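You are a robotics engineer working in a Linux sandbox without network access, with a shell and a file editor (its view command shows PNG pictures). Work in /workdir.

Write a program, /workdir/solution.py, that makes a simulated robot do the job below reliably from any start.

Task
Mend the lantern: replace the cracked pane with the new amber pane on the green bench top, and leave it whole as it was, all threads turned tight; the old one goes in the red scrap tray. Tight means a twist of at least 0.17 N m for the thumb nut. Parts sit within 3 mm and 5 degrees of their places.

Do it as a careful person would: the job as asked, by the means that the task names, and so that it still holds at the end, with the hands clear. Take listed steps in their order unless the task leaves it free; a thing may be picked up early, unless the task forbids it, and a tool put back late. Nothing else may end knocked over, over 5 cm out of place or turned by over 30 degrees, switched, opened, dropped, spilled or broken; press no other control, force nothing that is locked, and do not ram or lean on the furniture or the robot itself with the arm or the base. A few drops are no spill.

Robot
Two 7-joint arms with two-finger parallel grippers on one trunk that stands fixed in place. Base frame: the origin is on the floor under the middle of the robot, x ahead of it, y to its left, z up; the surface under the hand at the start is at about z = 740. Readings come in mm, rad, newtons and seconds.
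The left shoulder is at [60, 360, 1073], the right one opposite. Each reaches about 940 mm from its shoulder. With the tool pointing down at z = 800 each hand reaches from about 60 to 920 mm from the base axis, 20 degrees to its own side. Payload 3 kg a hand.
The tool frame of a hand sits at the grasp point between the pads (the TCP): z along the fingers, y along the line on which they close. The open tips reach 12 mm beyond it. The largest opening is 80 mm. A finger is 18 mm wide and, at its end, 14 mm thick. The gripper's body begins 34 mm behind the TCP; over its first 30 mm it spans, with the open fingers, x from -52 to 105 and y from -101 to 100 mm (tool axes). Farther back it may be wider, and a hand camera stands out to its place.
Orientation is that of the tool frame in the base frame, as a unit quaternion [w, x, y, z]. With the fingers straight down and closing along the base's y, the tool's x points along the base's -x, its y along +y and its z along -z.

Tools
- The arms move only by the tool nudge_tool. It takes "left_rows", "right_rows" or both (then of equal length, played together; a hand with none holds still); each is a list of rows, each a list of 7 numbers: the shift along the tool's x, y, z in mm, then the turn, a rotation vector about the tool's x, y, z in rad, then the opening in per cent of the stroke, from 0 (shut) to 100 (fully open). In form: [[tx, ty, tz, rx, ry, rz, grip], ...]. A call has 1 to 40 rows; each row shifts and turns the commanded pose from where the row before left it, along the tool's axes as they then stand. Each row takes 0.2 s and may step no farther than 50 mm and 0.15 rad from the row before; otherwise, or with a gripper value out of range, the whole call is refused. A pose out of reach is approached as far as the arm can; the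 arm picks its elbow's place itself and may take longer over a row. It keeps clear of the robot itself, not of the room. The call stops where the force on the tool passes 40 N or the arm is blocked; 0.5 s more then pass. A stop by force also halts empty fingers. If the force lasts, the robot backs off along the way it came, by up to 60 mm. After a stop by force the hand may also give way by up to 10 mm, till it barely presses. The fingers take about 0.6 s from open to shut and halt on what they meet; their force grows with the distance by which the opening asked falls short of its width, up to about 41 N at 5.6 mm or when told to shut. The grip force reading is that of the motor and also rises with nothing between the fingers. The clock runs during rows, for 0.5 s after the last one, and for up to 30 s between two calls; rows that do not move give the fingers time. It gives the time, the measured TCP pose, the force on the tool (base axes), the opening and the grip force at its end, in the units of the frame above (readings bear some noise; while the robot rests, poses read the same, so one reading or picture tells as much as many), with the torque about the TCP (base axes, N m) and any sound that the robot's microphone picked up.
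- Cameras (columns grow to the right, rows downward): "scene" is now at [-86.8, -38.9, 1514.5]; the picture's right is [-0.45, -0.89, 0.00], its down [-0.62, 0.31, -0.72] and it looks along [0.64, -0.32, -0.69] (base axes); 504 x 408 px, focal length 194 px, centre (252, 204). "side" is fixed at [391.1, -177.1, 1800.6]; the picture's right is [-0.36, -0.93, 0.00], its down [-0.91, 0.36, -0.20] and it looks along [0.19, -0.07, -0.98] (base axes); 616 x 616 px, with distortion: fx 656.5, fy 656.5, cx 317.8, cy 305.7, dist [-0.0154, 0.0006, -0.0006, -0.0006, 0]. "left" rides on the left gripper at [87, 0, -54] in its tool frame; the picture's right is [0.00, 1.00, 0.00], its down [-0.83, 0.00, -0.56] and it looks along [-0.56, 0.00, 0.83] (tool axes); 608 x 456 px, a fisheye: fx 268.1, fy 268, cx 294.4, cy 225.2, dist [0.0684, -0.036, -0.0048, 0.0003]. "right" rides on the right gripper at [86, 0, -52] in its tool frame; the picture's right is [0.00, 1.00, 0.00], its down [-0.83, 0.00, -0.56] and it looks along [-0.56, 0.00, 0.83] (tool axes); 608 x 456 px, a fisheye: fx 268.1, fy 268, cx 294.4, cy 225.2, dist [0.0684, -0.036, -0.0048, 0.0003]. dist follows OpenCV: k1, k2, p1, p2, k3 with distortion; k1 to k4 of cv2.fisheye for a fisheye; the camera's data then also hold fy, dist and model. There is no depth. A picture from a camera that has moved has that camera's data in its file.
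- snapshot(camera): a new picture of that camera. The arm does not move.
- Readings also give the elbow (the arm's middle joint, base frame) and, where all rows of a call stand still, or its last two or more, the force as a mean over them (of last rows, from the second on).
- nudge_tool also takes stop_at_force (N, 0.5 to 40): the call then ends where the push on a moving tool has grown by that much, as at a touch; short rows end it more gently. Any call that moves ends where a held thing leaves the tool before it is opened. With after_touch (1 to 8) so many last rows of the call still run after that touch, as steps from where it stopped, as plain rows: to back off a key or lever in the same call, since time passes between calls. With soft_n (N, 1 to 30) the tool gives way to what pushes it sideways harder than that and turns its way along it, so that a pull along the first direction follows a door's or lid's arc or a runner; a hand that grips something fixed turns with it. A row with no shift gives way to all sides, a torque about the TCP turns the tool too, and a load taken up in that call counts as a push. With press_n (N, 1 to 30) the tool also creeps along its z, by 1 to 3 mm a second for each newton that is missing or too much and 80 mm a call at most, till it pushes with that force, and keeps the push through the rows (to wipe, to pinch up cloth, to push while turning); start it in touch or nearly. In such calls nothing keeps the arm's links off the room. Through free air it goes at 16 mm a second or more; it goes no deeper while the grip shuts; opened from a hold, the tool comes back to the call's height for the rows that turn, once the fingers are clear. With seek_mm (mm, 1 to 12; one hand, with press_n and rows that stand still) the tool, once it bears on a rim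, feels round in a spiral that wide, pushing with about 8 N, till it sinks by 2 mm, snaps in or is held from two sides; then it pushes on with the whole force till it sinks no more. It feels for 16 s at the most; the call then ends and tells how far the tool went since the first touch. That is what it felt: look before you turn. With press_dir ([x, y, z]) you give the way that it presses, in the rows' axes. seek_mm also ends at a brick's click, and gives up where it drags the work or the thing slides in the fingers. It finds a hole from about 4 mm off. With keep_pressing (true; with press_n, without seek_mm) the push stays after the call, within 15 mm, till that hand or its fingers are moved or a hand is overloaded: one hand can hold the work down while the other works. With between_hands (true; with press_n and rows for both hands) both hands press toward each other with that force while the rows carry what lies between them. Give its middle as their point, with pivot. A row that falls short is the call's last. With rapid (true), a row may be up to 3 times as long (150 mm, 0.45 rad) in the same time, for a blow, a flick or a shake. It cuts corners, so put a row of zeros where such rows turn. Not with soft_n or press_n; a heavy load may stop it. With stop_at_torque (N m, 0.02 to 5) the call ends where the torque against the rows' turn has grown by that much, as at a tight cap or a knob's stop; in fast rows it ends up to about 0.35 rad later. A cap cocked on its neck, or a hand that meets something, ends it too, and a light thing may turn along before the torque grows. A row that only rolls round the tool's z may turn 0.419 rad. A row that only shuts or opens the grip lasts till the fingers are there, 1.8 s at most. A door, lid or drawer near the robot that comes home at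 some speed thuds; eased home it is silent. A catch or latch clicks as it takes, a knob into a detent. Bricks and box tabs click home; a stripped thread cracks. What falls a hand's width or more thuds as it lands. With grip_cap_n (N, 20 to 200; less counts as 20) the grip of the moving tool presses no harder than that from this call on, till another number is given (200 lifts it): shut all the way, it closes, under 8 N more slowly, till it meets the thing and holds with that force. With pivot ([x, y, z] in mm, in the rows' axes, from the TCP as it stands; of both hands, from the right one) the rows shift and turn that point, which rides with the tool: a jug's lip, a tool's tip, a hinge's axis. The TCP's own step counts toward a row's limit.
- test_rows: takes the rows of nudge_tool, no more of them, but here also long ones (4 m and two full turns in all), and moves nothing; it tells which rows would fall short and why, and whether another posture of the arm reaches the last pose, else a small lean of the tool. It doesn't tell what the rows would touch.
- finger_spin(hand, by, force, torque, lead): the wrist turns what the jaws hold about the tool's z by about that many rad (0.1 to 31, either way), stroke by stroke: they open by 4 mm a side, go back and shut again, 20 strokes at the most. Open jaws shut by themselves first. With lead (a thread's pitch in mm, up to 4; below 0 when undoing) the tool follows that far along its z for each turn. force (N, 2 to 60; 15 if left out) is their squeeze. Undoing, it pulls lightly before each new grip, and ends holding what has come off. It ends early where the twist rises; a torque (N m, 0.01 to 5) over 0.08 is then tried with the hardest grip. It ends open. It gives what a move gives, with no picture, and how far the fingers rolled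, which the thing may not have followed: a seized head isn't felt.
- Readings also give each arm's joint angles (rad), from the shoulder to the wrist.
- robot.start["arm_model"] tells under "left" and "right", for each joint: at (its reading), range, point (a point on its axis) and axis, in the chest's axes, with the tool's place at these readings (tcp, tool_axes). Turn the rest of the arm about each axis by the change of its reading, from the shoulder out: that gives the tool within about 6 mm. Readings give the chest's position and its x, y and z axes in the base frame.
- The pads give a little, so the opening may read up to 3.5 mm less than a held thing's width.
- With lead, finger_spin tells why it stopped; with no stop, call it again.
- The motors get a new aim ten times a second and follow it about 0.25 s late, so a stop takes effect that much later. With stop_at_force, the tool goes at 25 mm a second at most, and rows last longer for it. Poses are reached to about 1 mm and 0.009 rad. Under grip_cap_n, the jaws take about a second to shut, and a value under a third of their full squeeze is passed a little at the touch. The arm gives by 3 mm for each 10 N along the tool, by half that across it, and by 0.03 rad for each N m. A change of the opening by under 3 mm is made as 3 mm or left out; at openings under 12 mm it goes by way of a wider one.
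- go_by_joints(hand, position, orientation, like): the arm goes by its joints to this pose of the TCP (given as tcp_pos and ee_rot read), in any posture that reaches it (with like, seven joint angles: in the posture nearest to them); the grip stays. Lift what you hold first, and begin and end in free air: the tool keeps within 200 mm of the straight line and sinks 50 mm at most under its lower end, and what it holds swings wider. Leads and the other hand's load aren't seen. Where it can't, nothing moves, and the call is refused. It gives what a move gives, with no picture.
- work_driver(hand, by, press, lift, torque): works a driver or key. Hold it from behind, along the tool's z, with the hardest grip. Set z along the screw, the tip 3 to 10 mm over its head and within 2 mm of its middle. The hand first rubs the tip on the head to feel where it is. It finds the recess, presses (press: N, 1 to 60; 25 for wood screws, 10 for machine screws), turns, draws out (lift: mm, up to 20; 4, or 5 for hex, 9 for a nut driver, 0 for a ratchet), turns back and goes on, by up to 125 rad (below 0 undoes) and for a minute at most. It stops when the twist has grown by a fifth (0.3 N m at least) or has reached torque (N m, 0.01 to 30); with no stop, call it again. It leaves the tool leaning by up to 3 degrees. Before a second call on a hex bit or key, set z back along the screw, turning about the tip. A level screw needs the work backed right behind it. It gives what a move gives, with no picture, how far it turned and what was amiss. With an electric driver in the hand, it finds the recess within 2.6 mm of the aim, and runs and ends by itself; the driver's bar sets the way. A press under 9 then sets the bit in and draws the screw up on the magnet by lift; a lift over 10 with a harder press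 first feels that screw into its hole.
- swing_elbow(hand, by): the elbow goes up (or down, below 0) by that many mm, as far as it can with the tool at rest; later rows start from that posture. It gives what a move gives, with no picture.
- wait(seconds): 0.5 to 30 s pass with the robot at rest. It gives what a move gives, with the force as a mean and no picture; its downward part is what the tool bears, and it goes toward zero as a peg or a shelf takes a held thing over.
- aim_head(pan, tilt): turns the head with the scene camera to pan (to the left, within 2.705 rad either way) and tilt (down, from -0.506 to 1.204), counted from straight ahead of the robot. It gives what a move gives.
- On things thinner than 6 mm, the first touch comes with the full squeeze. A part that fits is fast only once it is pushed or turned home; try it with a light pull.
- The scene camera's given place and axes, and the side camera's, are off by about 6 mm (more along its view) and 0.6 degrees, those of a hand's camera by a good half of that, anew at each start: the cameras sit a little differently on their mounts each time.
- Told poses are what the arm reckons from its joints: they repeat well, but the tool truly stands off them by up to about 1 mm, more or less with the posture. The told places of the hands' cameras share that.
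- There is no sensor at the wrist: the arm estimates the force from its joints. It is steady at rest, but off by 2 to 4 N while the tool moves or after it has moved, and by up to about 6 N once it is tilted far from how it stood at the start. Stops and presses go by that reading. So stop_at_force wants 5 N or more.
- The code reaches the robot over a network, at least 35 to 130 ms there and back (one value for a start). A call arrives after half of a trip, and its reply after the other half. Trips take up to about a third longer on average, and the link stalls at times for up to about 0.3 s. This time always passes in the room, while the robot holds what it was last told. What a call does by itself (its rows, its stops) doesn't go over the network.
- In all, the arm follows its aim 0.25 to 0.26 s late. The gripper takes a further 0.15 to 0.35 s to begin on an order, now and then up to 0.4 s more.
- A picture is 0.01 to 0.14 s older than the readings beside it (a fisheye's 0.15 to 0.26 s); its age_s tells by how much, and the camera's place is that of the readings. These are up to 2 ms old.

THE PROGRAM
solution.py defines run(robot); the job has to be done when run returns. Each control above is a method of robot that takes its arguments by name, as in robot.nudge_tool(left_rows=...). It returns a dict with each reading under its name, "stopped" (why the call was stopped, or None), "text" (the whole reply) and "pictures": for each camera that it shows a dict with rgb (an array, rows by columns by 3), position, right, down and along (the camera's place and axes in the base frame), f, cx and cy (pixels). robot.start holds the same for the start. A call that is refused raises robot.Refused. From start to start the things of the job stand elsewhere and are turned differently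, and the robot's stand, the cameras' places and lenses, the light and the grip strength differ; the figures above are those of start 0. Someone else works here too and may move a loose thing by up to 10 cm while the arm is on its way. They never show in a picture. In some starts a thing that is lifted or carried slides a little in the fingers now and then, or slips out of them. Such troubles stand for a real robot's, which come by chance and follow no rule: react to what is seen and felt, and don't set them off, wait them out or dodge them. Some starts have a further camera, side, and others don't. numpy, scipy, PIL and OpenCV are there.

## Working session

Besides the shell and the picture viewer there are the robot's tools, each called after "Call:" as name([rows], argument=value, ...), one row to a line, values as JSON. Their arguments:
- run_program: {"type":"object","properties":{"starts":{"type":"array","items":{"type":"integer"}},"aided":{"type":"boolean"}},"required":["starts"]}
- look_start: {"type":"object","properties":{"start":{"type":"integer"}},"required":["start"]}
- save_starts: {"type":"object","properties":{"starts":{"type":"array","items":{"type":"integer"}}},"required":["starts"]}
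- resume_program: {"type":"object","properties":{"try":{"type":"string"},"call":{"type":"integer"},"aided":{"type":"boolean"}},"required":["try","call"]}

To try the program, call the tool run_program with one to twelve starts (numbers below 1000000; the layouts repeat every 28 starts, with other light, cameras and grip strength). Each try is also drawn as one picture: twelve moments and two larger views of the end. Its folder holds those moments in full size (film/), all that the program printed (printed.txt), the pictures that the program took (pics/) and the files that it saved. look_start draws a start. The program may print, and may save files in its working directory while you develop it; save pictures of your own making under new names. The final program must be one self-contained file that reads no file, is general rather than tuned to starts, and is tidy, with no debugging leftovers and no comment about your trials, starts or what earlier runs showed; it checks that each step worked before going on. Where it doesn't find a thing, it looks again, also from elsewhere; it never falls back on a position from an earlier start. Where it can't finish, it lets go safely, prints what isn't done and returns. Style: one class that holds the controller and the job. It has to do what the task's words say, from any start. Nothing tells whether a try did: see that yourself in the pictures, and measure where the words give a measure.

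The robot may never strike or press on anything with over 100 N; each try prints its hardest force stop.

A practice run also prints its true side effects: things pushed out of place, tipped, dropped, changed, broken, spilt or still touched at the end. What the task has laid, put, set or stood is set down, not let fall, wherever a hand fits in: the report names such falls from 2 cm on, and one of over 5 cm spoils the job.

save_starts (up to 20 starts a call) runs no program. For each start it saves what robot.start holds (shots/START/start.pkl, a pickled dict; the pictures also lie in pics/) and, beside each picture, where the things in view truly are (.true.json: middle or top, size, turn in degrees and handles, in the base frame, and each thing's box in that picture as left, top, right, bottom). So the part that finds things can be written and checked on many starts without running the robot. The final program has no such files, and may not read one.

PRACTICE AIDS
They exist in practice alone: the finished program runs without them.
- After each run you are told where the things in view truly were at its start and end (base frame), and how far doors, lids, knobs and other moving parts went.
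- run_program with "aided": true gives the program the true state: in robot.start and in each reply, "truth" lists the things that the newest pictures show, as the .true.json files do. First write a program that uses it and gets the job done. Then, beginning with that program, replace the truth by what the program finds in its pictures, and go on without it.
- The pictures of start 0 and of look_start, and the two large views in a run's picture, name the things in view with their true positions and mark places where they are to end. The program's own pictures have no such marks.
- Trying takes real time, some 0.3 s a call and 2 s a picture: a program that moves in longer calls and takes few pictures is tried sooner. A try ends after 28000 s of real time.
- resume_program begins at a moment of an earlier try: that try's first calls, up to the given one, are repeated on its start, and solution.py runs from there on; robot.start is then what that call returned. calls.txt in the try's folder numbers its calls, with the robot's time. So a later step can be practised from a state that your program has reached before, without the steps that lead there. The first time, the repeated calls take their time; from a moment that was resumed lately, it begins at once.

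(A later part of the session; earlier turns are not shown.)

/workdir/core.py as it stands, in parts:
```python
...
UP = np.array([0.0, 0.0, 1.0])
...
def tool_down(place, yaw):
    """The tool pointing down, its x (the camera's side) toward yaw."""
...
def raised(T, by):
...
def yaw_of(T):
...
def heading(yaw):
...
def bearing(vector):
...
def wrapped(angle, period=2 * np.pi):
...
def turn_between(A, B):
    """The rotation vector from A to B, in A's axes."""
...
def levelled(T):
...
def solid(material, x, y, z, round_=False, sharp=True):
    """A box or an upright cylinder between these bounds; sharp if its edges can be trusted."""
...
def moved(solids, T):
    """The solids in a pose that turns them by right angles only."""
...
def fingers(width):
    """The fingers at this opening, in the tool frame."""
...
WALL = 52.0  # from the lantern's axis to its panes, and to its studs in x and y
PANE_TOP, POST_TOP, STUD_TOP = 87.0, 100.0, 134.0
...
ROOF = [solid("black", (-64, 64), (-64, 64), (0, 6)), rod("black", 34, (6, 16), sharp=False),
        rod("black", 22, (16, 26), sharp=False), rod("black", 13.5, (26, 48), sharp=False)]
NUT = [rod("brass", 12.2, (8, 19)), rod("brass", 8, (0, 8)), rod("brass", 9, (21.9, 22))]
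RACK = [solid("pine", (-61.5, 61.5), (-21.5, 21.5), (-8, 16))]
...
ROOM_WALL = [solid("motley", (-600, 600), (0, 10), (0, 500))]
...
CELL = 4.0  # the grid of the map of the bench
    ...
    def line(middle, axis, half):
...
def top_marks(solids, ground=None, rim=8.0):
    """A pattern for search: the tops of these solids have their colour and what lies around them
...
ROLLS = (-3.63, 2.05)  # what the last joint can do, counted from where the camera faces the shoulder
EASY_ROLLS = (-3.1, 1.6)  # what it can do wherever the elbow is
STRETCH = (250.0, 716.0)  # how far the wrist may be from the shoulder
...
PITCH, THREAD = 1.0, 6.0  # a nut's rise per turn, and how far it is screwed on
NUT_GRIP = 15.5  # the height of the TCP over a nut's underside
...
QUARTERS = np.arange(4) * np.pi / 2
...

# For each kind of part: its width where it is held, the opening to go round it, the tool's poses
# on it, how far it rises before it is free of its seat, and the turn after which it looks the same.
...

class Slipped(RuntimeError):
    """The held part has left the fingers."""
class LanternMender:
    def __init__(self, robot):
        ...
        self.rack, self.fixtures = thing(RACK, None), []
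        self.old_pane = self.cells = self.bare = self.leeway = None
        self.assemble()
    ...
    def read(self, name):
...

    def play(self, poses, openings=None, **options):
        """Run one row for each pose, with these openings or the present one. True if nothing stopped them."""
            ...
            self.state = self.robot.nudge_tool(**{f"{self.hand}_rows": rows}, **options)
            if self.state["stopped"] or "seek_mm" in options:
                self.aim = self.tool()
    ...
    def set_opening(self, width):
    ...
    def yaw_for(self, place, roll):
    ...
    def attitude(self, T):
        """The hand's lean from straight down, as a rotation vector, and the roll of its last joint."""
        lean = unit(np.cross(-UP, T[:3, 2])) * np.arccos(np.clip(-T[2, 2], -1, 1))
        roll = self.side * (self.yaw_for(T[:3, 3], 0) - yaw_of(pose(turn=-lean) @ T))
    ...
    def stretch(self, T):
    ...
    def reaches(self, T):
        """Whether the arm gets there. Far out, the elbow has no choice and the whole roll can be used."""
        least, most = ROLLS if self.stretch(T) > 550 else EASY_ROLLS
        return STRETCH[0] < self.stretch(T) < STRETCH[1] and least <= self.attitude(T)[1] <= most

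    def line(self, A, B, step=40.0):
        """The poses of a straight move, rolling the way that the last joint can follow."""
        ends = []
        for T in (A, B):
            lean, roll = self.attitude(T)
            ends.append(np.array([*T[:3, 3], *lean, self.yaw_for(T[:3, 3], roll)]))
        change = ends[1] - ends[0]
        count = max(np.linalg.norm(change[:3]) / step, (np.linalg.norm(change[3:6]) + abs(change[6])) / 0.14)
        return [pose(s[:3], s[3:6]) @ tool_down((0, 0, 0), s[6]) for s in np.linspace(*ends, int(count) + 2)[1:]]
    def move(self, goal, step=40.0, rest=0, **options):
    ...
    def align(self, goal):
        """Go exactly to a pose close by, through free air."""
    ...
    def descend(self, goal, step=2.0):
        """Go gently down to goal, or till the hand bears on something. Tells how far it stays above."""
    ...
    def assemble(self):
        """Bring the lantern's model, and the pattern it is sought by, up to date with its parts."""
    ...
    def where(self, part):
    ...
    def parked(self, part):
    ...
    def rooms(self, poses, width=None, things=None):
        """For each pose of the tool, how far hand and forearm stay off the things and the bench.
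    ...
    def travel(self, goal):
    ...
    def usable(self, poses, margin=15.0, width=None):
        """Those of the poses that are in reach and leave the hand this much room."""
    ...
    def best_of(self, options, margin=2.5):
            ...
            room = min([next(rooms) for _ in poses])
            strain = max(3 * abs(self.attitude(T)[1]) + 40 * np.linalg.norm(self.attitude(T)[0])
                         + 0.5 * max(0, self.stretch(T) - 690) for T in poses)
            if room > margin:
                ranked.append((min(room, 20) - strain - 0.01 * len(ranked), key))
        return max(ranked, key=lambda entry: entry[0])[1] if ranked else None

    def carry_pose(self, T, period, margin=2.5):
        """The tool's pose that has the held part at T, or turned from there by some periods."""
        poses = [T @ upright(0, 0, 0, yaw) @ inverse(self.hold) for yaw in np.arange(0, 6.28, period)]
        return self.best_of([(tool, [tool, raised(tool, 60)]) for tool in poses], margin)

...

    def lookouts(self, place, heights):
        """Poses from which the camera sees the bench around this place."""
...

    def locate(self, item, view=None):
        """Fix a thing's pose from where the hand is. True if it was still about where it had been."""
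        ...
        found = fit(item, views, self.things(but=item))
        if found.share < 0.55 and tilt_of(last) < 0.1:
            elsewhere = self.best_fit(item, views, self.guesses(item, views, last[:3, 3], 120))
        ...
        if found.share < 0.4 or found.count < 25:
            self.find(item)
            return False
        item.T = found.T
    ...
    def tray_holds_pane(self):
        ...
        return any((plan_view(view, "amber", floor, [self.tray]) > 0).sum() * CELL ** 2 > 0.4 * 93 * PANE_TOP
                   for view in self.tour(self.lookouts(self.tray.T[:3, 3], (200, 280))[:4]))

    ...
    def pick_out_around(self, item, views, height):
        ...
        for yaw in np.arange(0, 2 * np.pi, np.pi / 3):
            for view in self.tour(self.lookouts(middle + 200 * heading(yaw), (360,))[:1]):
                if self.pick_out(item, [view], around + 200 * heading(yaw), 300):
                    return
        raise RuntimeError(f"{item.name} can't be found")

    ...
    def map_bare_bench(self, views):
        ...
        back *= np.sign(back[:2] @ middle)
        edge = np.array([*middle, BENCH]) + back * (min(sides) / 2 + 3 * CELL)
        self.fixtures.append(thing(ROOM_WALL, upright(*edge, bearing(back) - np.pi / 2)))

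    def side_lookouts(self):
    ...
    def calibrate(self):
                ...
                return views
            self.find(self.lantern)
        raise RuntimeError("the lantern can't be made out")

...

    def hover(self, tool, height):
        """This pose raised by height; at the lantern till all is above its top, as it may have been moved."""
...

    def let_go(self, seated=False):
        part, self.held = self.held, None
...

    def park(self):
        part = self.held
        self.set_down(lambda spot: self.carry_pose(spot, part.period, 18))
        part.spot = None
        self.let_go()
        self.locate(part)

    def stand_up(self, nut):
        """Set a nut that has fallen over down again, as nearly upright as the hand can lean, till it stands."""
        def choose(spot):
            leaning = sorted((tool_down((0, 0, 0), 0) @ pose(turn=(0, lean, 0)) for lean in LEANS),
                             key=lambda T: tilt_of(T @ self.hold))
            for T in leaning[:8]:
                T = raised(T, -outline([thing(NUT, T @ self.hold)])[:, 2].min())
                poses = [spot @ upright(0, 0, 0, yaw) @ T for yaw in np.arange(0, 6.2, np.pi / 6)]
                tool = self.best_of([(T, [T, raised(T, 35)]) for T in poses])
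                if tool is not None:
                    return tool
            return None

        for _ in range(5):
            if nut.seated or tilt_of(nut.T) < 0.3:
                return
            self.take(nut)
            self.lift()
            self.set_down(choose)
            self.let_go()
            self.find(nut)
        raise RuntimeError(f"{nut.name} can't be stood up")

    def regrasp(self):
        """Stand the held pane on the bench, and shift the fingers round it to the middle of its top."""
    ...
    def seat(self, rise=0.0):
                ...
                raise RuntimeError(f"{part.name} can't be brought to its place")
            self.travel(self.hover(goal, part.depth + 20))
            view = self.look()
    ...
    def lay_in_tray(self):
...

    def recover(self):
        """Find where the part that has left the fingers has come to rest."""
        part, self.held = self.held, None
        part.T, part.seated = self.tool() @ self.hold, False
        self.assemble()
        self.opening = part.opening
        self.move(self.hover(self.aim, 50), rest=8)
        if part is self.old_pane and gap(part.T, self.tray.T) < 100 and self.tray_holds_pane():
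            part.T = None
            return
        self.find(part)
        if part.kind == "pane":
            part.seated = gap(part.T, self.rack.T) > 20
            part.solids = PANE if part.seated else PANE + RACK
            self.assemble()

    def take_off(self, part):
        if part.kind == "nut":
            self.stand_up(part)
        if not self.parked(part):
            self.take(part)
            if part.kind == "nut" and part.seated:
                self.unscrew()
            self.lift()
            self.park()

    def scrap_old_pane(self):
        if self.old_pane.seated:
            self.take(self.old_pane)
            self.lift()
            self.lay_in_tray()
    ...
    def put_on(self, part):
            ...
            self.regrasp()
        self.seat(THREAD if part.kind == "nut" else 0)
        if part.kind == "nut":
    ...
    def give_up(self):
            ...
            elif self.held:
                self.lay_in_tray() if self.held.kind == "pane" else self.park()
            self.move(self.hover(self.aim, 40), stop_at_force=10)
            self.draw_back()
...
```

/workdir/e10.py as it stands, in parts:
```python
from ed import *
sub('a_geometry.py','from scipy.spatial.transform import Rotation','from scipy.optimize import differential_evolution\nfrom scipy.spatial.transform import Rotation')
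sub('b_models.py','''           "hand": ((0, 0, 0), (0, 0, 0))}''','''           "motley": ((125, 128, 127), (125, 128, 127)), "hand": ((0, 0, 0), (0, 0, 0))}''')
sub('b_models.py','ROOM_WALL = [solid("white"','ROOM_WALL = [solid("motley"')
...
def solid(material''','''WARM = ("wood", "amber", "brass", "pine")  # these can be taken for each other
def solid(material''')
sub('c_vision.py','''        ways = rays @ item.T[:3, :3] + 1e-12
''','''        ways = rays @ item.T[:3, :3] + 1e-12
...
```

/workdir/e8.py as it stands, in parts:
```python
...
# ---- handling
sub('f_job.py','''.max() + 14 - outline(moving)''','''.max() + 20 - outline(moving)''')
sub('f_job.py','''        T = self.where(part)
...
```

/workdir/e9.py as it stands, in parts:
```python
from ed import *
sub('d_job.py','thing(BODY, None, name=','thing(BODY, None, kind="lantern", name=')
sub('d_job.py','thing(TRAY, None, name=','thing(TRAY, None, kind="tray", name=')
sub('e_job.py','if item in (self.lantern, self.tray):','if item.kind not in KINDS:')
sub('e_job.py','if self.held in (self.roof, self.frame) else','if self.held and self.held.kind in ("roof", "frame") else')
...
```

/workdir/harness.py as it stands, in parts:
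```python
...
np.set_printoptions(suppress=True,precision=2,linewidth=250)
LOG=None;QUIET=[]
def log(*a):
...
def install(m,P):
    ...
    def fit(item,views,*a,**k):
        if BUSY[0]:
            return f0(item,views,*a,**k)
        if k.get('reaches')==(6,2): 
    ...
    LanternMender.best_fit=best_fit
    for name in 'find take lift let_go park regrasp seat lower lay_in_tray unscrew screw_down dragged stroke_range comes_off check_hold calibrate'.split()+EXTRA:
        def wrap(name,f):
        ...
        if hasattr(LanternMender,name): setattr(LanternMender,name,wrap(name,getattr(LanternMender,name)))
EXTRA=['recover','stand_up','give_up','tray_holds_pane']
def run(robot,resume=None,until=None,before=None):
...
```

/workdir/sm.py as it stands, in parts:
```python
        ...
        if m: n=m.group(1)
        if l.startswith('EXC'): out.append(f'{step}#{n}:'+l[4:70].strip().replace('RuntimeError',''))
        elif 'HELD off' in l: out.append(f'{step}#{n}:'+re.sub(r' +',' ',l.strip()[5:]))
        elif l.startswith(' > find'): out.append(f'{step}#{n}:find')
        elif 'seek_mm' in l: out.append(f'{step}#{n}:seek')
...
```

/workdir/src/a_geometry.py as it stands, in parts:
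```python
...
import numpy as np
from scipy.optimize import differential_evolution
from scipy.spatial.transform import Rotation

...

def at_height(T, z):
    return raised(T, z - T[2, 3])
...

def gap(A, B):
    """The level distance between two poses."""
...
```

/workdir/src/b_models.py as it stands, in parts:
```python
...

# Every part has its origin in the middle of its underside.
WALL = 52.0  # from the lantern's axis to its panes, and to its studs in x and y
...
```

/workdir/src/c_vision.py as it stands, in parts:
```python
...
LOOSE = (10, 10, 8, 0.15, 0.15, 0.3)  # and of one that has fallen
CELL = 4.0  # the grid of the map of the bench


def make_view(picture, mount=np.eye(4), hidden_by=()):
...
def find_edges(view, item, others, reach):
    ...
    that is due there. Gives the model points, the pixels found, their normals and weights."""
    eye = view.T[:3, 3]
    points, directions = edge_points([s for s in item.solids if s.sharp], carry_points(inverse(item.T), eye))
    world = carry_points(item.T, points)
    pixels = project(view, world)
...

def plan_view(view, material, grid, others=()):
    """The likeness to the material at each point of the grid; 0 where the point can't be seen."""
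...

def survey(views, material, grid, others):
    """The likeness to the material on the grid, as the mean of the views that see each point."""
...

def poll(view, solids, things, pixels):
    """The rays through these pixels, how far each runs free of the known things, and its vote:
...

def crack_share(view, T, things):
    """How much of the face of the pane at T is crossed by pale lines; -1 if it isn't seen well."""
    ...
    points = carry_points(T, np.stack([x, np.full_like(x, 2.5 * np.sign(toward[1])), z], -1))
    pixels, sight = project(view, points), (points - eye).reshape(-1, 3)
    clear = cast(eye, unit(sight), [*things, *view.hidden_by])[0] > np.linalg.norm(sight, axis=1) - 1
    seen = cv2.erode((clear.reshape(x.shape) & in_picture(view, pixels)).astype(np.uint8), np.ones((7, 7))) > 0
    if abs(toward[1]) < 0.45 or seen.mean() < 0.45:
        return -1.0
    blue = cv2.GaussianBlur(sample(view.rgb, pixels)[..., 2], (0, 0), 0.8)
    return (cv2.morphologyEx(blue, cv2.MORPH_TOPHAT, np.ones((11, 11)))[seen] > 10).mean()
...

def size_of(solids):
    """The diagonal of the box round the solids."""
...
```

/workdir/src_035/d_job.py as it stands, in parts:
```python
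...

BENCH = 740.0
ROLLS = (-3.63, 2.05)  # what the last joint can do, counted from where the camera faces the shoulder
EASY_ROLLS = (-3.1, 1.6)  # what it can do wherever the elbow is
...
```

```bash
cd /workdir; cat > e11.py <<'E'
from ed import *
sub('a_geometry.py','from scipy.optimize import differential_evolution\n','from scipy.ndimage import gaussian_filter\nfrom scipy.optimize import differential_evolution\n')
sub('a_geometry.py','''def at_height(T, z):''','''def backed(tool, by):
    return tool @ pose((0, 0, -by))


def at_height(T, z):''')
sub('a_geometry.py','''def gap(A, B):''','''def lean_of(tool):
    return np.pi - tilt_of(tool)


def gap(A, B):''')
sub('d_job.py','BENCH = 740.0\n','')
sub('b_models.py','# Every part has its origin','BENCH = 740.0\n# Every part has its origin')
# ---- vision
block('c_vision.py','def plan_view(','def survey(','''def visible(view, points, things=()):
    """Which of the points are in the picture, with nothing before them."""
    seen = in_picture(view, project(view, points))
    sight = points[seen] - view.T[:3, 3]
    seen[seen] = cast(view.T[:3, 3], unit(sight), [*view.hidden_by, *things])[0] > np.linalg.norm(sight, axis=1) - 3
    return seen


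def plan_view(view, material, grid, others=()):
    """The likeness to the material at each point of the grid; 0 where the point can't be seen."""
    return sample(likeness(view, material), project(view, grid)) * visible(view, grid, others)


''')
block('c_vision.py','def poll(','def crack_share(','''def tally(views, solids, things, points):
    """For each point in space the share of the views that show the solids' material there, less that
    of those that don't. A view has no say where a known thing hides the point or may be what is seen."""
    material, total = MATERIALS[solids[0].material], 0
    alike = [MATERIALS.index(name) for name in ("hand", "motley", *(WARM if material in WARM else [material]))]
    for view in views:
        eye, (rows, columns) = view.T[:3, 3], view.rgb.shape[:2]
        pixels = np.stack(np.meshgrid(np.arange(0, columns, 2), np.arange(0, rows, 2)), -1).reshape(-1, 2)
        depth, behind, _ = cast(eye, rays_through(view, pixels), [*things, *view.hidden_by])
        votes = likeness(view, material)[::2, ::2].ravel() * in_picture(view, pixels)
        votes[(votes > 0) & (np.isinf(depth) | np.isin(behind, alike))] = 0
        at = np.round(np.clip(project(view, points), 0, pixels[-1]) / 2).astype(int) @ (1, (columns + 1) // 2)
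        total += votes[at] * (np.linalg.norm(points - eye, axis=-1) < depth[at])
    return total / len(views)


def sightings(views, solids, things, around, step=7.0):
    """The places over the bench where several views agree on a stray part like this, the likeliest first."""
    space = np.array([level_grid(np.array([*around[:2], z]), 60, step) for z in BENCH + np.arange(3, 170, step)])
    agreed = np.maximum(tally(views, solids, things, space) - 1 / len(views), 0)
    mass, places = gaussian_filter(agreed, size_of(solids) / 4 / step, mode="constant"), []
    while len(places) < 3 and mass.max() > 0.002:
        places.append(space[np.unravel_index(mass.argmax(), mass.shape)])
        mass[np.linalg.norm(space - places[-1], axis=-1) < size_of(solids)] = 0
    return places


def tumbled_poses(views, solids, things, place, count=8):
    """Poses near place, turned in any way but not sunk into the bench, that the views' colours favour."""
    size, points = size_of(solids), inner_points(solids)
    step, corner = size / 50, place - 0.8 * size
    votes = gaussian_filter(tally(views, solids, things, corner + step * np.moveaxis(np.indices((81,) * 3), 0, -1)), 0.8)

    def placed(states):
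        turns = Rotation.from_euler("zyz", states[3:].T).as_matrix()
        origins = place + states[:3].T - turns @ points.mean(0)
        origins[:, 2] = np.maximum(origins[:, 2], BENCH + INSET - (turns[:, 2] @ points.T).min(1))
        return turns, origins

    def doubt(states):
        turns, origins = placed(states)
        cells = np.round(((turns @ points.T).T + (origins - corner).T) / step).astype(int).swapaxes(0, 1)
        return -votes[tuple(np.clip(cells, 0, 80))].mean(0)

    bounds = [(-8 - size / 4, 8 + size / 4)] * 3 + [(-np.pi, np.pi), (0, np.pi), (-np.pi, np.pi)]
    best = [differential_evolution(doubt, bounds, maxiter=60, popsize=25, tol=0, seed=seed, polish=False,
                                   vectorized=True, updating="deferred").x for seed in range(count)]
    return [pose(origin, Rotation.from_matrix(turn).as_rotvec()) for turn, origin in zip(*placed(np.transpose(best)))]


def hole_contrast(views, item):
    """How clearly dark dots show where the frame or the roof has its holes for the studs."""
    patches = [carry_points(item.T, level_grid((x, y, 2 * item.solids[0].half[2]), 6, 1.0)) for x, y in STUDS]
    shades = [sample(view.rgb, project(view, patch)).sum(-1) for view in views for patch in patches
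              if visible(view, patch, [item]).all()]
    return np.mean([1 - shade.min() / np.median(shade) for shade in shades] or 0)


''')
sub('c_vision.py','''    eye = view.T[:3, 3]
    toward = unit(carry_points(inverse(T), eye) - PANE[0].middle)
''','''    toward = unit(carry_points(inverse(T), view.T[:3, 3]) - PANE[0].middle)
''')
sub('c_vision.py','''    pixels, sight = project(view, points), (points - eye).reshape(-1, 3)
    clear = cast(eye, unit(sight), [*things, *view.hidden_by])[0] > np.linalg.norm(sight, axis=1) - 1
    seen = cv2.erode((clear.reshape(x.shape) & in_picture(view, pixels)).astype(np.uint8), np.ones((7, 7))) > 0
''','''    seen = cv2.erode(visible(view, points, things).astype(np.uint8), np.ones((7, 7))) > 0
''')
sub('c_vision.py','sample(view.rgb, pixels)[..., 2], (0, 0), 0.8)','sample(view.rgb, project(view, points))[..., 2], (0, 0), 0.8)')
sub('c_vision.py','''def size_of(solids):''','''def inner_points(solids):
    """Points just inside the solids' edges."""
    shrunk = [Record(**{**vars(s), "half": s.half - INSET}) for s in solids if s.half.min() > INSET]
    return outline([thing(shrunk, np.eye(4))])


def size_of(solids):''')
sub('c_vision.py','CELL = 4.0  # the grid of the map of the bench\n','CELL = 4.0  # the grid of the map of the bench\nINSET = 1.5  # how far inside a part\'s edges its colour is looked for\n')
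E
python e11.py; ./build.sh
cat > t34.py <<'E'
from t31 import *
def study(m,part,V,show=None):
    things=m.things(but=part)+[bench_of(m)]
    t=time.time();S=sightings(V,part.solids,things,m.lantern.T[:3,3]);print(np.round(S).tolist(),time.time()-t)
    t=time.time();G=tumbled_poses(V,part.solids,things,S[0]);print(time.time()-t)
    t=time.time();F=[fit(thing(part.solids,T),V,things[:-1],LOOSE) for T in G];print(time.time()-t)
    c=inner_points(part.solids).mean(0)
    B=tally(V,part.solids,things,np.array([carry_points(T,inner_points(part.solids)) for T in G+[f.T for f in F]])).mean(1)
    for T,f,a,b in zip(G,F,B,B[len(G):]): print(carry_points(T,c).round(),np.degrees(tilt_of(T)).round(),round(a,2),'fit',carry_points(f.T,c).round(1),np.degrees(tilt_of(f.T)).round(),round(f.share,2),f.count,round(b,2))
    return max(F,key=lambda f:f.count)
if __name__=='__main__':
    m,part,V=case('035_start3',4,'frame',(124,126,128,130));f=study(m,part,V)
    print([hole_contrast(V,thing(FRAME,f.T@F@upright(0,0,0,y))) for F in (np.eye(4),pose((0,0,14),(np.pi,0,0))) for y in (0,np.pi/2)])
E
python t34.py; W=150 ./lg.sh 035_start19 6 7 | grep -n "EXC\|snap\|recover" | tail -12
```

```text
[[366.0, -151.0, 771.0]] 0.33109068870544434
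1.0134086608886719
0.9795916080474854
[ 381. -148.  803.] 109.0 0.25 fit [ 376.2 -151.3  805.3] 113.0 0.64 524 0.21
[ 419. -155.  749.] 2.0 0.08 fit [ 415.5 -155.8  749. ] 2.0 0.24 108 0.11
[ 381. -148.  803.] 109.0 0.24 fit [ 376.2 -151.3  805.3] 113.0 0.64 525 0.21
[ 417. -157.  749.] 179.0 0.1 fit [ 413.4 -158.5  750.4] 176.0 0.28 126 0.1
[ 419. -156.  749.] 2.0 0.09 fit [ 415.1 -156.9  749.3] 3.0 0.25 115 0.08
[ 380. -148.  803.] 109.0 0.23 fit [ 376.2 -151.3  805.3] 113.0 0.64 524 0.21
[ 417. -157.  749.] 178.0 0.09 fit [ 413.5 -158.4  750.4] 176.0 0.27 122 0.1
[ 417. -156.  750.] 178.0 0.1 fit [ 414.2 -157.   749.8] 177.0 0.26 116 0.09
[np.float32(0.13140091), np.float32(0.36654752), np.float32(0.5183071), np.float32(0.18912888)]
4:  #150 snap
14:  #156 snap
24:  #163 snap
30:EXC Slipped('the new pane slipped out of the fingers') put_on seat travel play
31: > recover
35:  #168 snap [amber pane [561.0, 203.0, 757.0] -17.0 tilt86]
39:  #170 snap [amber pane [561.0, 203.0, 757.0] -17.0 tilt86]
43:  #172 snap [amber pane [561.0, 203.0, 757.0] -17.0 tilt86]
47:  #174 snap [amber pane [561.0, 203.0, 757.0] -17.0 tilt86]
51:  #176 snap [amber pane [561.0, 203.0, 757.0] -17.0 tilt86]
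53:  #178 snap [amber pane [561.0, 203.0, 757.0] -17.0 tilt86]
55:  #180 snap [amber pane [561.0, 203.0, 757.0] -17.0 tilt86]
```

```bash
cd /workdir; cat > e12.py <<'E'
from ed import *
block('d_job.py','# For each kind of part:','class Slipped','''MAX_LEAN = 0.87  # how far the hand may lean from straight down
ALL_ROUND = np.arange(0, 2 * np.pi, 0.25)


def tipped(grasps, tips):
    """The grasps turned about the line on which the fingers close; above 0 the camera's side goes up."""
    return [backed(G @ pose(turn=(0, tip, 0)), by) for G in grasps for tip in tips for by in (0, 5)]


def ever_more_tipped(grasps):
    """Lists of the grasps tipped ever farther; less so toward the camera, which would meet the bench."""
    return [tipped(grasps, (tip, -0.65 * tip)) for tip in np.arange(0, 3.6, 0.1)]


def across_bar(sides, y, z, places):
    """Grasps from above across a bar that runs along x, at these places on it."""
    return [upright(0, 0, 0, side) @ tool_down((x, y, z), yaw) for side in sides for x in places for yaw in (0, np.pi)]


# For each kind of part: its width where it is held, the opening to go round it, how far it rises
# before it is free of its seat, the turn after which it looks the same and the flips that leave it so,
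# the tool's usual poses on it, and lists of others for when it lies awkwardly, the better ones first.
KINDS = {
    "nut": dict(solids=NUT, width=24.0, opening=36.0, depth=8.0, period=0.25, flips=[], marks=top_marks(NUT[:1], 0),
                grasps=[tool_down((0, 0, NUT_GRIP), yaw) for yaw in ALL_ROUND],
                awkward=ever_more_tipped([tool_down((0, 0, 14.5), yaw) for yaw in ALL_ROUND])),
    "roof": dict(solids=ROOF, width=27.0, opening=50.0, depth=20.0, period=np.pi / 2, flips=[],
                 marks=top_marks(ROOF[:1], 0), grasps=[tool_down((0, 0, 42), yaw) for yaw in QUARTERS],
                 awkward=ever_more_tipped([tool_down((0, 0, 42), yaw) for yaw in ALL_ROUND])),
    "frame": dict(solids=FRAME, width=24.0, opening=42.0, depth=34.0, period=np.pi / 2,
                  flips=[pose((0, 0, 14), (np.pi, 0, 0))], marks=top_marks(FRAME, 0),
                  grasps=across_bar(QUARTERS, -WALL, 14, [0]),
                  awkward=ever_more_tipped(across_bar(QUARTERS, -WALL, 12, (-20, 0, 20)))),
    "pane": dict(solids=PANE, width=5.0, opening=22.0, depth=88.0, period=np.pi,
                 flips=[pose((0, 0, PANE_TOP), (np.pi, 0, 0))], marks=top_marks(PANE + RACK, -8),
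                 grasps=across_bar([0], 0, PANE_TOP - 8, [0]),
                 awkward=[[G @ pose(turn=(0, tip, 0)) for G in across_bar([0], 0, PANE_TOP - 10, (-33, -22, -12, 12, 22, 33))
                           for tip in np.arange(-0.85, 0.86, 0.05)]]),
}


def new_part(kind, name, home=None):
    """A part that is seated at home, its pose in the lantern, or else is at T: stood there, or fallen."""
    return Record(**KINDS[kind], kind=kind, name=name, home=home, seated=home is not None, fallen=False, T=None, spot=None)


''')
sub('d_job.py','''        self.old_pane = self.cells = self.bare = self.leeway = None''','''        self.old_pane = self.bench = self.cells = self.bare = self.leeway = None''')
block('d_job.py','    def play(','            if self.state["stopped"] or "seek_mm"','''    def rows(self, poses, openings):
        """The rows that lead from the present aim through these poses, as the tools' argument."""
        rows = [[*(inverse(A) @ B)[:3, 3], *turn_between(A, B), opening / 0.8]
                for A, B, opening in zip([self.aim, *poses], poses, openings)]
        return {f"{self.hand}_rows": np.round(rows, 6).tolist()}

    def play(self, poses, openings=None, **options):
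        """Run one row for each pose, with these openings or the present one. True if nothing stopped them."""
        openings = openings or [self.opening] * len(poses)
        for first in range(0, len(poses), 40):
            last = min(first + 40, len(poses))
            self.state = self.robot.nudge_tool(**self.rows(poses[first:last], openings[first:last]), **options)
            self.aim, self.opening = poses[last - 1], openings[last - 1]
''')
sub('d_job.py','''        lean = unit(np.cross(-UP, T[:3, 2])) * np.arccos(np.clip(-T[2, 2], -1, 1))''','''        lean = unit(np.cross(-UP, T[:3, 2])) * lean_of(T)''')
sub('d_job.py','''        least, most = ROLLS if self.stretch(T) > 550 else EASY_ROLLS
        return STRETCH[0] < self.stretch(T) < STRETCH[1] and least <= self.attitude(T)[1] <= most
''','''        least, most = ROLLS if self.stretch(T) > 550 else EASY_ROLLS
        return lean_of(T) < MAX_LEAN and STRETCH[0] < self.stretch(T) < STRETCH[1] and least <= self.attitude(T)[1] <= most

    def follows(self, goal):
        """Whether the robot says that the arm can go from where it is to goal. Asked for leaning poses only."""
        if lean_of(goal) < 0.2:
            return True
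        poses = self.line(self.aim, goal)
        poses = poses[::-(len(poses) // 40 + 1)][::-1]
        return "fall short" not in self.robot.test_rows(**self.rows(poses, [self.opening] * len(poses)))["text"]
''')
sub('e_job.py','''            strain = max(3 * abs(self.attitude(T)[1]) + 40 * np.linalg.norm(self.attitude(T)[0])
                         + 0.5 * max(0, self.stretch(T) - 690) for T in poses)
            if room > margin:
                ranked.append((min(room, 20) - strain - 0.01 * len(ranked), key))
        return max(ranked, key=lambda entry: entry[0])[1] if ranked else None
''','''            strain = max(3 * abs(self.attitude(T)[1]) + 40 * lean_of(T) + 0.5 * max(0, self.stretch(T) - 690) for T in poses)
            if room > margin:
                ranked.append((strain - min(room, 20) + 0.01 * len(ranked), key, poses))
        ranked.sort(key=lambda entry: entry[0])
        return next((key for _, key, poses in ranked[:12] if all(map(self.follows, poses))), None)
''')
sub('e_job.py','''    def carry_pose(self, T, period, margin=2.5):
        """The tool's pose that has the held part at T, or turned from there by some periods."""
        poses = [T @ upright(0, 0, 0, yaw) @ inverse(self.hold) for yaw in np.arange(0, 6.28, period)]
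''','''    def carry_pose(self, T, period, margin=2.5, lie=np.eye(4)):
        """The tool's pose that has the held part at T, or turned from there by some periods."""
        poses = [T @ upright(0, 0, 0, yaw) @ lie @ inverse(self.hold) for yaw in np.arange(0, 6.28, period)]
''')
block('e_job.py','    def lookouts(','    def locate(','''    def lookouts(self, place, height):
        """Poses at this height, or higher if need be, from which the camera sees a place from each side."""
        aside = (170, -170) if self.held and self.held.kind in ("roof", "frame") else (0, 100, -100)
        for roll in (0, 1.4, -1.5, -2.9):
            above = tool_down((*place[:2], BENCH + height), self.yaw_for(place, roll))
            poses = [above @ pose((back, across, -up)) for up in (0, 60, 120) for back in (30, 120) for across in aside]
            yield from self.usable(poses, width=self.opening)[:1]

    def find(self, item, last):
        """Look for a thing that is no longer at the place last: all round there, and then farther off."""
        for around in (last, *(last + 250 * heading(yaw) for yaw in QUARTERS)):
            views, foot = list(self.tour(self.lookouts(around, 300))), np.array([*around[:2], BENCH])
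            if views and (self.track_down(item, views, foot) if item.kind in KINDS else self.pick_out(item, views, foot, 330)):
                return
        raise RuntimeError(f"{item.name} can't be found")

    def track_down(self, part, views, around):
        """Have a close look at what may be a stray part in these views. True once its pose is known."""
        part.solids, part.T = KINDS[part.kind]["solids"], None
        self.refit(self.lantern, views, reaches=(12, 8, 5, 3, 2, 2))
        for place in sightings(views, part.solids, [self.bench, *self.things()], around):
            close = list(self.tour(self.lookouts(place, place[2] - BENCH + 80 + size_of(part.solids) / 2)))
            if len(close) > 1 and self.make_out(part, close, place):
                return True
        return False

    def make_out(self, part, views, place):
        """Give a part that may have come to rest in any way the pose in which these views show it."""
        things, inner = [self.bench, *self.things()], inner_points(part.solids)
        fits = [fit(thing(part.solids, T), views, self.things(), LOOSE)
                for T in tumbled_poses(views, part.solids, things, place)]
        votes = tally(views, part.solids, things, np.array([carry_points(found.T, inner) for found in fits])).mean(1)
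        vote, found = max(zip(votes, fits), key=lambda pair: pair[0] + pair[1].share)
        if vote < 0.1 or found.share < 0.4:
            return False
        T = max((found.T @ flip for flip in (np.eye(4), *part.flips)), key=lambda T: T[2, 2])
        if part.kind in ("roof", "frame"):
            T = max(T, T @ upright(0, 0, 0, np.pi / 2), key=lambda T: hole_contrast(views, thing(part.solids, T)))
        off = inverse(self.lantern.T @ part.home) @ T
        part.T = T
        part.seated = (part.kind != "nut" and np.linalg.norm(off[:3, 3]) < 2.5
                       and tilt_of(off) + abs(wrapped(yaw_of(off), np.pi)) < 0.08)
        part.fallen = not part.seated and (part.kind == "pane" or not self.parked(part))
        if self.parked(part):
            part.T = at_height(levelled(T), BENCH)
        self.assemble()
        return True

''')
sub('e_job.py','''        if found.share < 0.55 and tilt_of(last) < 0.1:''','''        if found.share < 0.55:''')
sub('e_job.py','''            self.find(item)
            return False''','''            self.find(item, last[:3, 3])
            return False''')
sub('e_job.py','''self.lookouts(self.tray.T[:3, 3], (200, 280))[:4]))''','''self.lookouts(self.tray.T[:3, 3], 200)))''')
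sub('e_job.py','''            for view in self.tour(self.lookouts(middle + 200 * heading(yaw), (360,))[:1]):
                if self.pick_out(item, [view], around + 200 * heading(yaw), 300):
                    return
''','''            views = list(self.tour(self.lookouts(around + 200 * heading(yaw), 360)))
            if views and self.pick_out(item, views, around + 200 * heading(yaw), 300):
                return
''')
sub('e_job.py','''        edge = np.array([*middle, BENCH]) + back * (min(sides) / 2 + 3 * CELL)
        self.fixtures.append(thing(ROOM_WALL, upright(*edge, bearing(back) - np.pi / 2)))
''','''        depth, length = np.sort(sides) / 2 + 3 * CELL
        self.bench = thing([solid("bench", (-length, length), (-depth, depth), (-30, 0))],
                           upright(*middle, BENCH, bearing(back) - np.pi / 2))
        self.fixtures.append(thing(ROOM_WALL, self.bench.T @ pose((0, depth, 0))))
''')
sub('e_job.py','''            self.find(self.lantern)
        raise''','''            self.find(self.lantern, middle)
        raise''')
block('f_job.py','    def hover(','    def let_go(','''    def hover(self, tool):
        """This pose, but at the lantern raised till all is above its top, as it may have been moved."""
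        if gap(tool, self.lantern.T) > 2 * WALL:
            return tool
        moving = [thing(fingers(0), tool)] + ([thing(self.held.solids, tool @ self.hold)] if self.held else [])
        return raised(tool, max(0, outline([self.lantern])[:, 2].max() + 20 - outline(moving)[:, 2].min()))

    def usual_grasp(self, part):
        """One of the usual poses of the tool on the part, if there is one by which it gets to its place."""
        if part.fallen:
            return None
        T, home = self.where(part), self.lantern.T @ part.home
        goals = [T] if part.seated or part.kind == "nut" else [home, home @ upright(0, 0, 0, np.pi)]
        return self.best_of([(G, [T @ G, goal @ G]) for G in part.grasps for goal in goals])

    def awkward_grasp(self, part):
        """A pose of the tool on a part that can't be taken in the usual way."""
        T = self.where(part)
        for grasps in part.awkward:
            tools = self.usable([T @ G for G in grasps], 1, part.opening)
            tool = self.best_of([(tool, [tool, backed(tool, 35)]) for tool in tools])
            if tool is not None:
                return inverse(T) @ tool
        raise RuntimeError(f"{part.name} lies where the fingers can't get round it")

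    def take(self, part):
        """Close the fingers on the part."""
        for _ in range(6):
            grasp = self.usual_grasp(part)
            grasp = self.awkward_grasp(part) if grasp is None else grasp
            self.opening = part.opening
            self.travel(self.hover(backed(self.where(part) @ grasp, 35)))
            if not part.fallen and not self.locate(self.lantern if part.seated else part):
                continue
            target = self.where(part) @ grasp
            self.align(backed(target, 26))
            if self.descend(target, step=5) < 2.5:
                hold = inverse(self.tool()) @ self.where(part)
                self.set_opening(0)
                if abs(self.read("gripper_width") - part.width) < 3.6:
                    self.held, self.hold = part, pose((hold[0, 3], inverse(grasp)[1, 3], hold[2, 3]))
                    self.hold[:3, :3] = inverse(grasp)[:3, :3]
                    return
                self.set_opening(part.opening)
            self.move(backed(target, 35))
            if part.fallen:
                self.find(part, target[:3, 3])
        raise RuntimeError(f"{part.name} can't be grasped")

    def lift(self):
        """Draw the held part straight up, clear of where it stood."""
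        part = self.held
        part.solids, part.seated, part.fallen = KINDS[part.kind]["solids"], False, False
        self.assemble()
        goals = [self.hover(raised(self.aim, height)) for height in range(36, 200, 12)]
        if not self.move(next((T for T, room in zip(goals, self.rooms(goals, 0)) if room > 10), goals[0]), step=8):
            raise RuntimeError(f"{part.name} is stuck")

    def pick_up(self, part):
        self.take(part)
        askew = part.fallen or lean_of(self.hold) > 0.01 or abs(self.hold[0, 3]) > 6
        if part.kind == "nut" and part.seated:
            self.unscrew()
        self.lift()
        if part.kind == "pane" and askew:
            self.regrasp()

''')
block('f_job.py','    def park(','    def regrasp(','''    def park(self):
        """Set the held part down on the bench, as nearly upright as the hand can lean."""
        part, lean = self.held, lean_of(self.hold)
        axis = unit(np.cross(self.hold[2, :3], -UP))
        lies = [pose(turn=axis * (lean - less)) for less in np.arange(min(lean, 0.85), min(lean, 0.45) - 0.01, -0.08)]
        lies = [raised(lie, -outline([thing(part.solids, lie)])[:, 2].min()) for lie in lies]

        def choose(spot):
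            poses = (self.carry_pose(spot, part.period, 18 if lean < 0.1 else 2.5, lie) for lie in lies)
            return next((T for T in poses if T is not None), None)

        self.set_down(choose)
        part.spot = None
        self.let_go()
        if self.parked(part):
            self.locate(part)
        else:
            self.find(part, part.T[:3, 3])

    def set_right(self, part):
        """Park a loose part anew till it stands upright and can be taken in the usual way."""
        for _ in range(5):
            if part.seated or (self.parked(part) and self.usual_grasp(part) is not None):
                return
            self.pick_up(part)
            self.park()
        raise RuntimeError(f"{part.name} can't be stood up")

''')
sub('f_job.py','self.travel(self.hover(goal, part.depth + 20))','self.travel(self.hover(raised(goal, part.depth + 20)))')
block('f_job.py','    def recover(','        self.seat(THREAD','''    def recover(self):
        """Find where the part that has left the fingers has come to rest."""
        part, self.held = self.held, None
        last, part.T, part.seated = (self.tool() @ self.hold)[:3, 3], None, False
        self.assemble()
        self.opening = part.opening
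        self.move(self.hover(raised(self.aim, 50)), rest=8)
        if part is not self.old_pane or not self.tray_holds_pane():
            self.find(part, last)

    def take_off(self, part):
        if part.seated:
            self.pick_up(part)
            self.park()
        self.set_right(part)

    def scrap_old_pane(self):
        if self.old_pane.seated or self.old_pane.T is not None:
            self.pick_up(self.old_pane)
            self.lay_in_tray()
            if not self.tray_holds_pane():
                raise RuntimeError("the cracked pane can't be seen in the tray")

    def put_on(self, part):
        if part.kind != "pane":
            self.set_right(part)
        if part.seated:
            return
        self.pick_up(part)
''')
sub('f_job.py','''                self.lay_in_tray() if self.held.kind == "pane" else self.park()
            self.move(self.hover(self.aim, 40), stop_at_force=10)''','''                put_away = self.lay_in_tray if self.held.kind == "pane" else self.park
                put_away()
            self.move(self.hover(raised(self.aim, 40)), stop_at_force=10)''')
E
python e12.py; ./build.sh; time python -c "import core"; grep -n "self.hover\|self.find(" core.py
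python - <<'E'
import sys;sys.path.insert(0,'/workdir')
from core import *
G=tipped([tool_down((0,0,0),0)],[0.5])[0];print(G[:3,0])
E
```

```text
945:            self.find(item, last[:3, 3])
1089:            self.find(self.lantern, middle)
1125:            self.travel(self.hover(backed(self.where(part) @ grasp, 35)))
1140:                self.find(part, target[:3, 3])
1148:        goals = [self.hover(raised(self.aim, height)) for height in range(36, 200, 12)]
1239:            self.find(part, part.T[:3, 3])
1279:            self.travel(self.hover(raised(goal, part.depth + 20)))
1459:        self.move(self.hover(raised(self.aim, 50)), rest=8)
1461:            self.find(part, last)
1515:            self.move(self.hover(raised(self.aim, 40)), stop_at_force=10)
[8.77582562e-01 5.87126951e-17 4.79425539e-01]
real	0m0.541s
user	0m0.660s
sys	0m0.040s
```

```bash
cd /workdir; python - <<'E'
s=open('harness.py').read()
s=s.replace("""    for name in 'find take""","""    SEE=open('see.pkl','wb')
    def meta(views): return [dict(k=v.k,n=v.n,mount=inverse(v.told)@v.T,hidden_by=v.hidden_by) for v in views]
    def mine(kind): return [(t['centre'],t['yaw'],t['tilt']) for t in P.truth if kind in t['name'] and 'centre' in t and not (kind=='pane' and t['centre'][2]==795 and t['tilt']==0)]
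    g0=core.sightings
    def sightings(views,solids,things,around):
        r=g0(views,solids,things,around);log('    sightings',len(views),np.round(r).tolist())
        pickle.dump(dict(what='sight',views=meta(views),solids=solids,things=things,around=around,truth=P.truth,r=r),SEE);SEE.flush();return r
    core.sightings=sightings
    o0=LanternMender.make_out;t0=core.tally;LAST=[0,[]]
    def tally(*a):
        LAST[0]=t0(*a);return LAST[0]
    core.tally=tally
    def make_out(self,part,views,place):
        rec=dict(what='make',views=meta(views),solids=part.solids,things=[thing(t.solids,t.T) for t in (self.bench,*self.things())],place=place,truth=P.truth,kind=part.kind)
        BUSY[0]=1;SHARES.clear();r=o0(self,part,views,place);BUSY[0]=0;rec['T']=part.T;pickle.dump(rec,SEE);SEE.flush()
        h={'nut':11,'roof':24,'frame':7,'pane':43.5}[part.kind]
        log('    MADE',part.kind,len(views),r and f'{carry_points(part.T,(0,0,h)).round(1).tolist()} yaw{np.degrees(yaw_of(part.T)):.0f} tilt{np.degrees(tilt_of(part.T)):.0f} seated{int(part.seated)}','best',max([(round(float(v+s),2),round(float(v),2)) for v,s in zip(LAST[0].mean(1),SHARES)]),'TRUE',mine(part.kind));return r
    LanternMender.make_out=make_out
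    a0=LanternMender.awkward_grasp
    def awkward_grasp(self,part):
        t=time.process_time();G=a0(self,part);T=self.where(part)@G;log(f'    awkward tip{lean_of(G):.2f} lean{lean_of(T):.2f} cam{T[2,0]:.2f} G{G[:3,3]} stretch{self.stretch(T):.0f} cpu{time.process_time()-t:.1f}');return G
    LanternMender.awkward_grasp=awkward_grasp
    for name in 'find take""")
s=s.replace("""        if BUSY[0]:
            return f0(item,views,*a,**k)""","""        if BUSY[0]:
            r=f0(item,views,*a,**k);SHARES.append(r.share);return r""")
s=s.replace("LOG=None;QUIET=[]","LOG=None;QUIET=[];SHARES=[]").replace("'stand_up'","'set_right'")
s+='''
def forced(chances,seed=0,times=(0.5,6)):
    """before-hook: open the fingers at a random moment after the first lift-off of a step"""
    def before(m):
        rng=np.random.default_rng(int(abs(m.robot.start['right_tcp_pos'][0])*100+abs(m.robot.start['left_tcp_pos'][1])*7)+seed)
        due=[None];done=set();p0=m.play;l0=m.lift;P=m.robot
        def lift():
            key=(id(m.held),m.held.seated)
            if key not in done:
                done.add(key)
                if rng.random()<chances.get(m.held.kind,0): due[0]=P.t+rng.uniform(*times)
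            l0()
        def play(poses,openings=None,**k):
            if due[0] is not None and (not m.held or k): due[0]=None
            if due[0] is not None:
                n=max(0,int((due[0]-P.t)/0.2)-1)
                if n<min(len(poses),36):
                    due[0]=None;part,m.held=m.held,None;poses=(poses+poses[-1:]*3)[:n+3]
                    p0(poses,[0]*n+[part.width+10]*3);m.held=part;m.opening=0;log('  FORCED drop',part.kind,fmt(m.tool()))
                    raise Slipped('forced')
            return p0(poses,openings,**k)
        m.play=play;m.lift=lift
    return before
'''
open('harness.py','w').write(s)
s=open('sm.py').read()
s=s.replace("        elif l.startswith(' > find')","        elif 'MADE' in l or 'awkward' in l: out.append('\\n    '+f'{step}#{n}:'+re.sub(r' +',' ',l.strip()).replace(', ',',').replace('.0,',',').replace('.0]',']').replace('.0)',')'))\n        elif 0 and l.startswith(' > find')")
s=s.replace("if l.startswith('EXC'): out","if l.startswith('EXC Slipped(\\'forced'): pass\n        elif l.startswith('EXC'): out")
open('sm.py','w').write(s)
E
cat > drop.py <<'E'
import sys;sys.path.insert(0,"/workdir")
import harness
def run(robot):
    harness.run(robot,before=harness.forced(dict(nut=0.5,roof=0.8,frame=0.8)))
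E
cp drop.py solution.py
```

```text
(no output)
```

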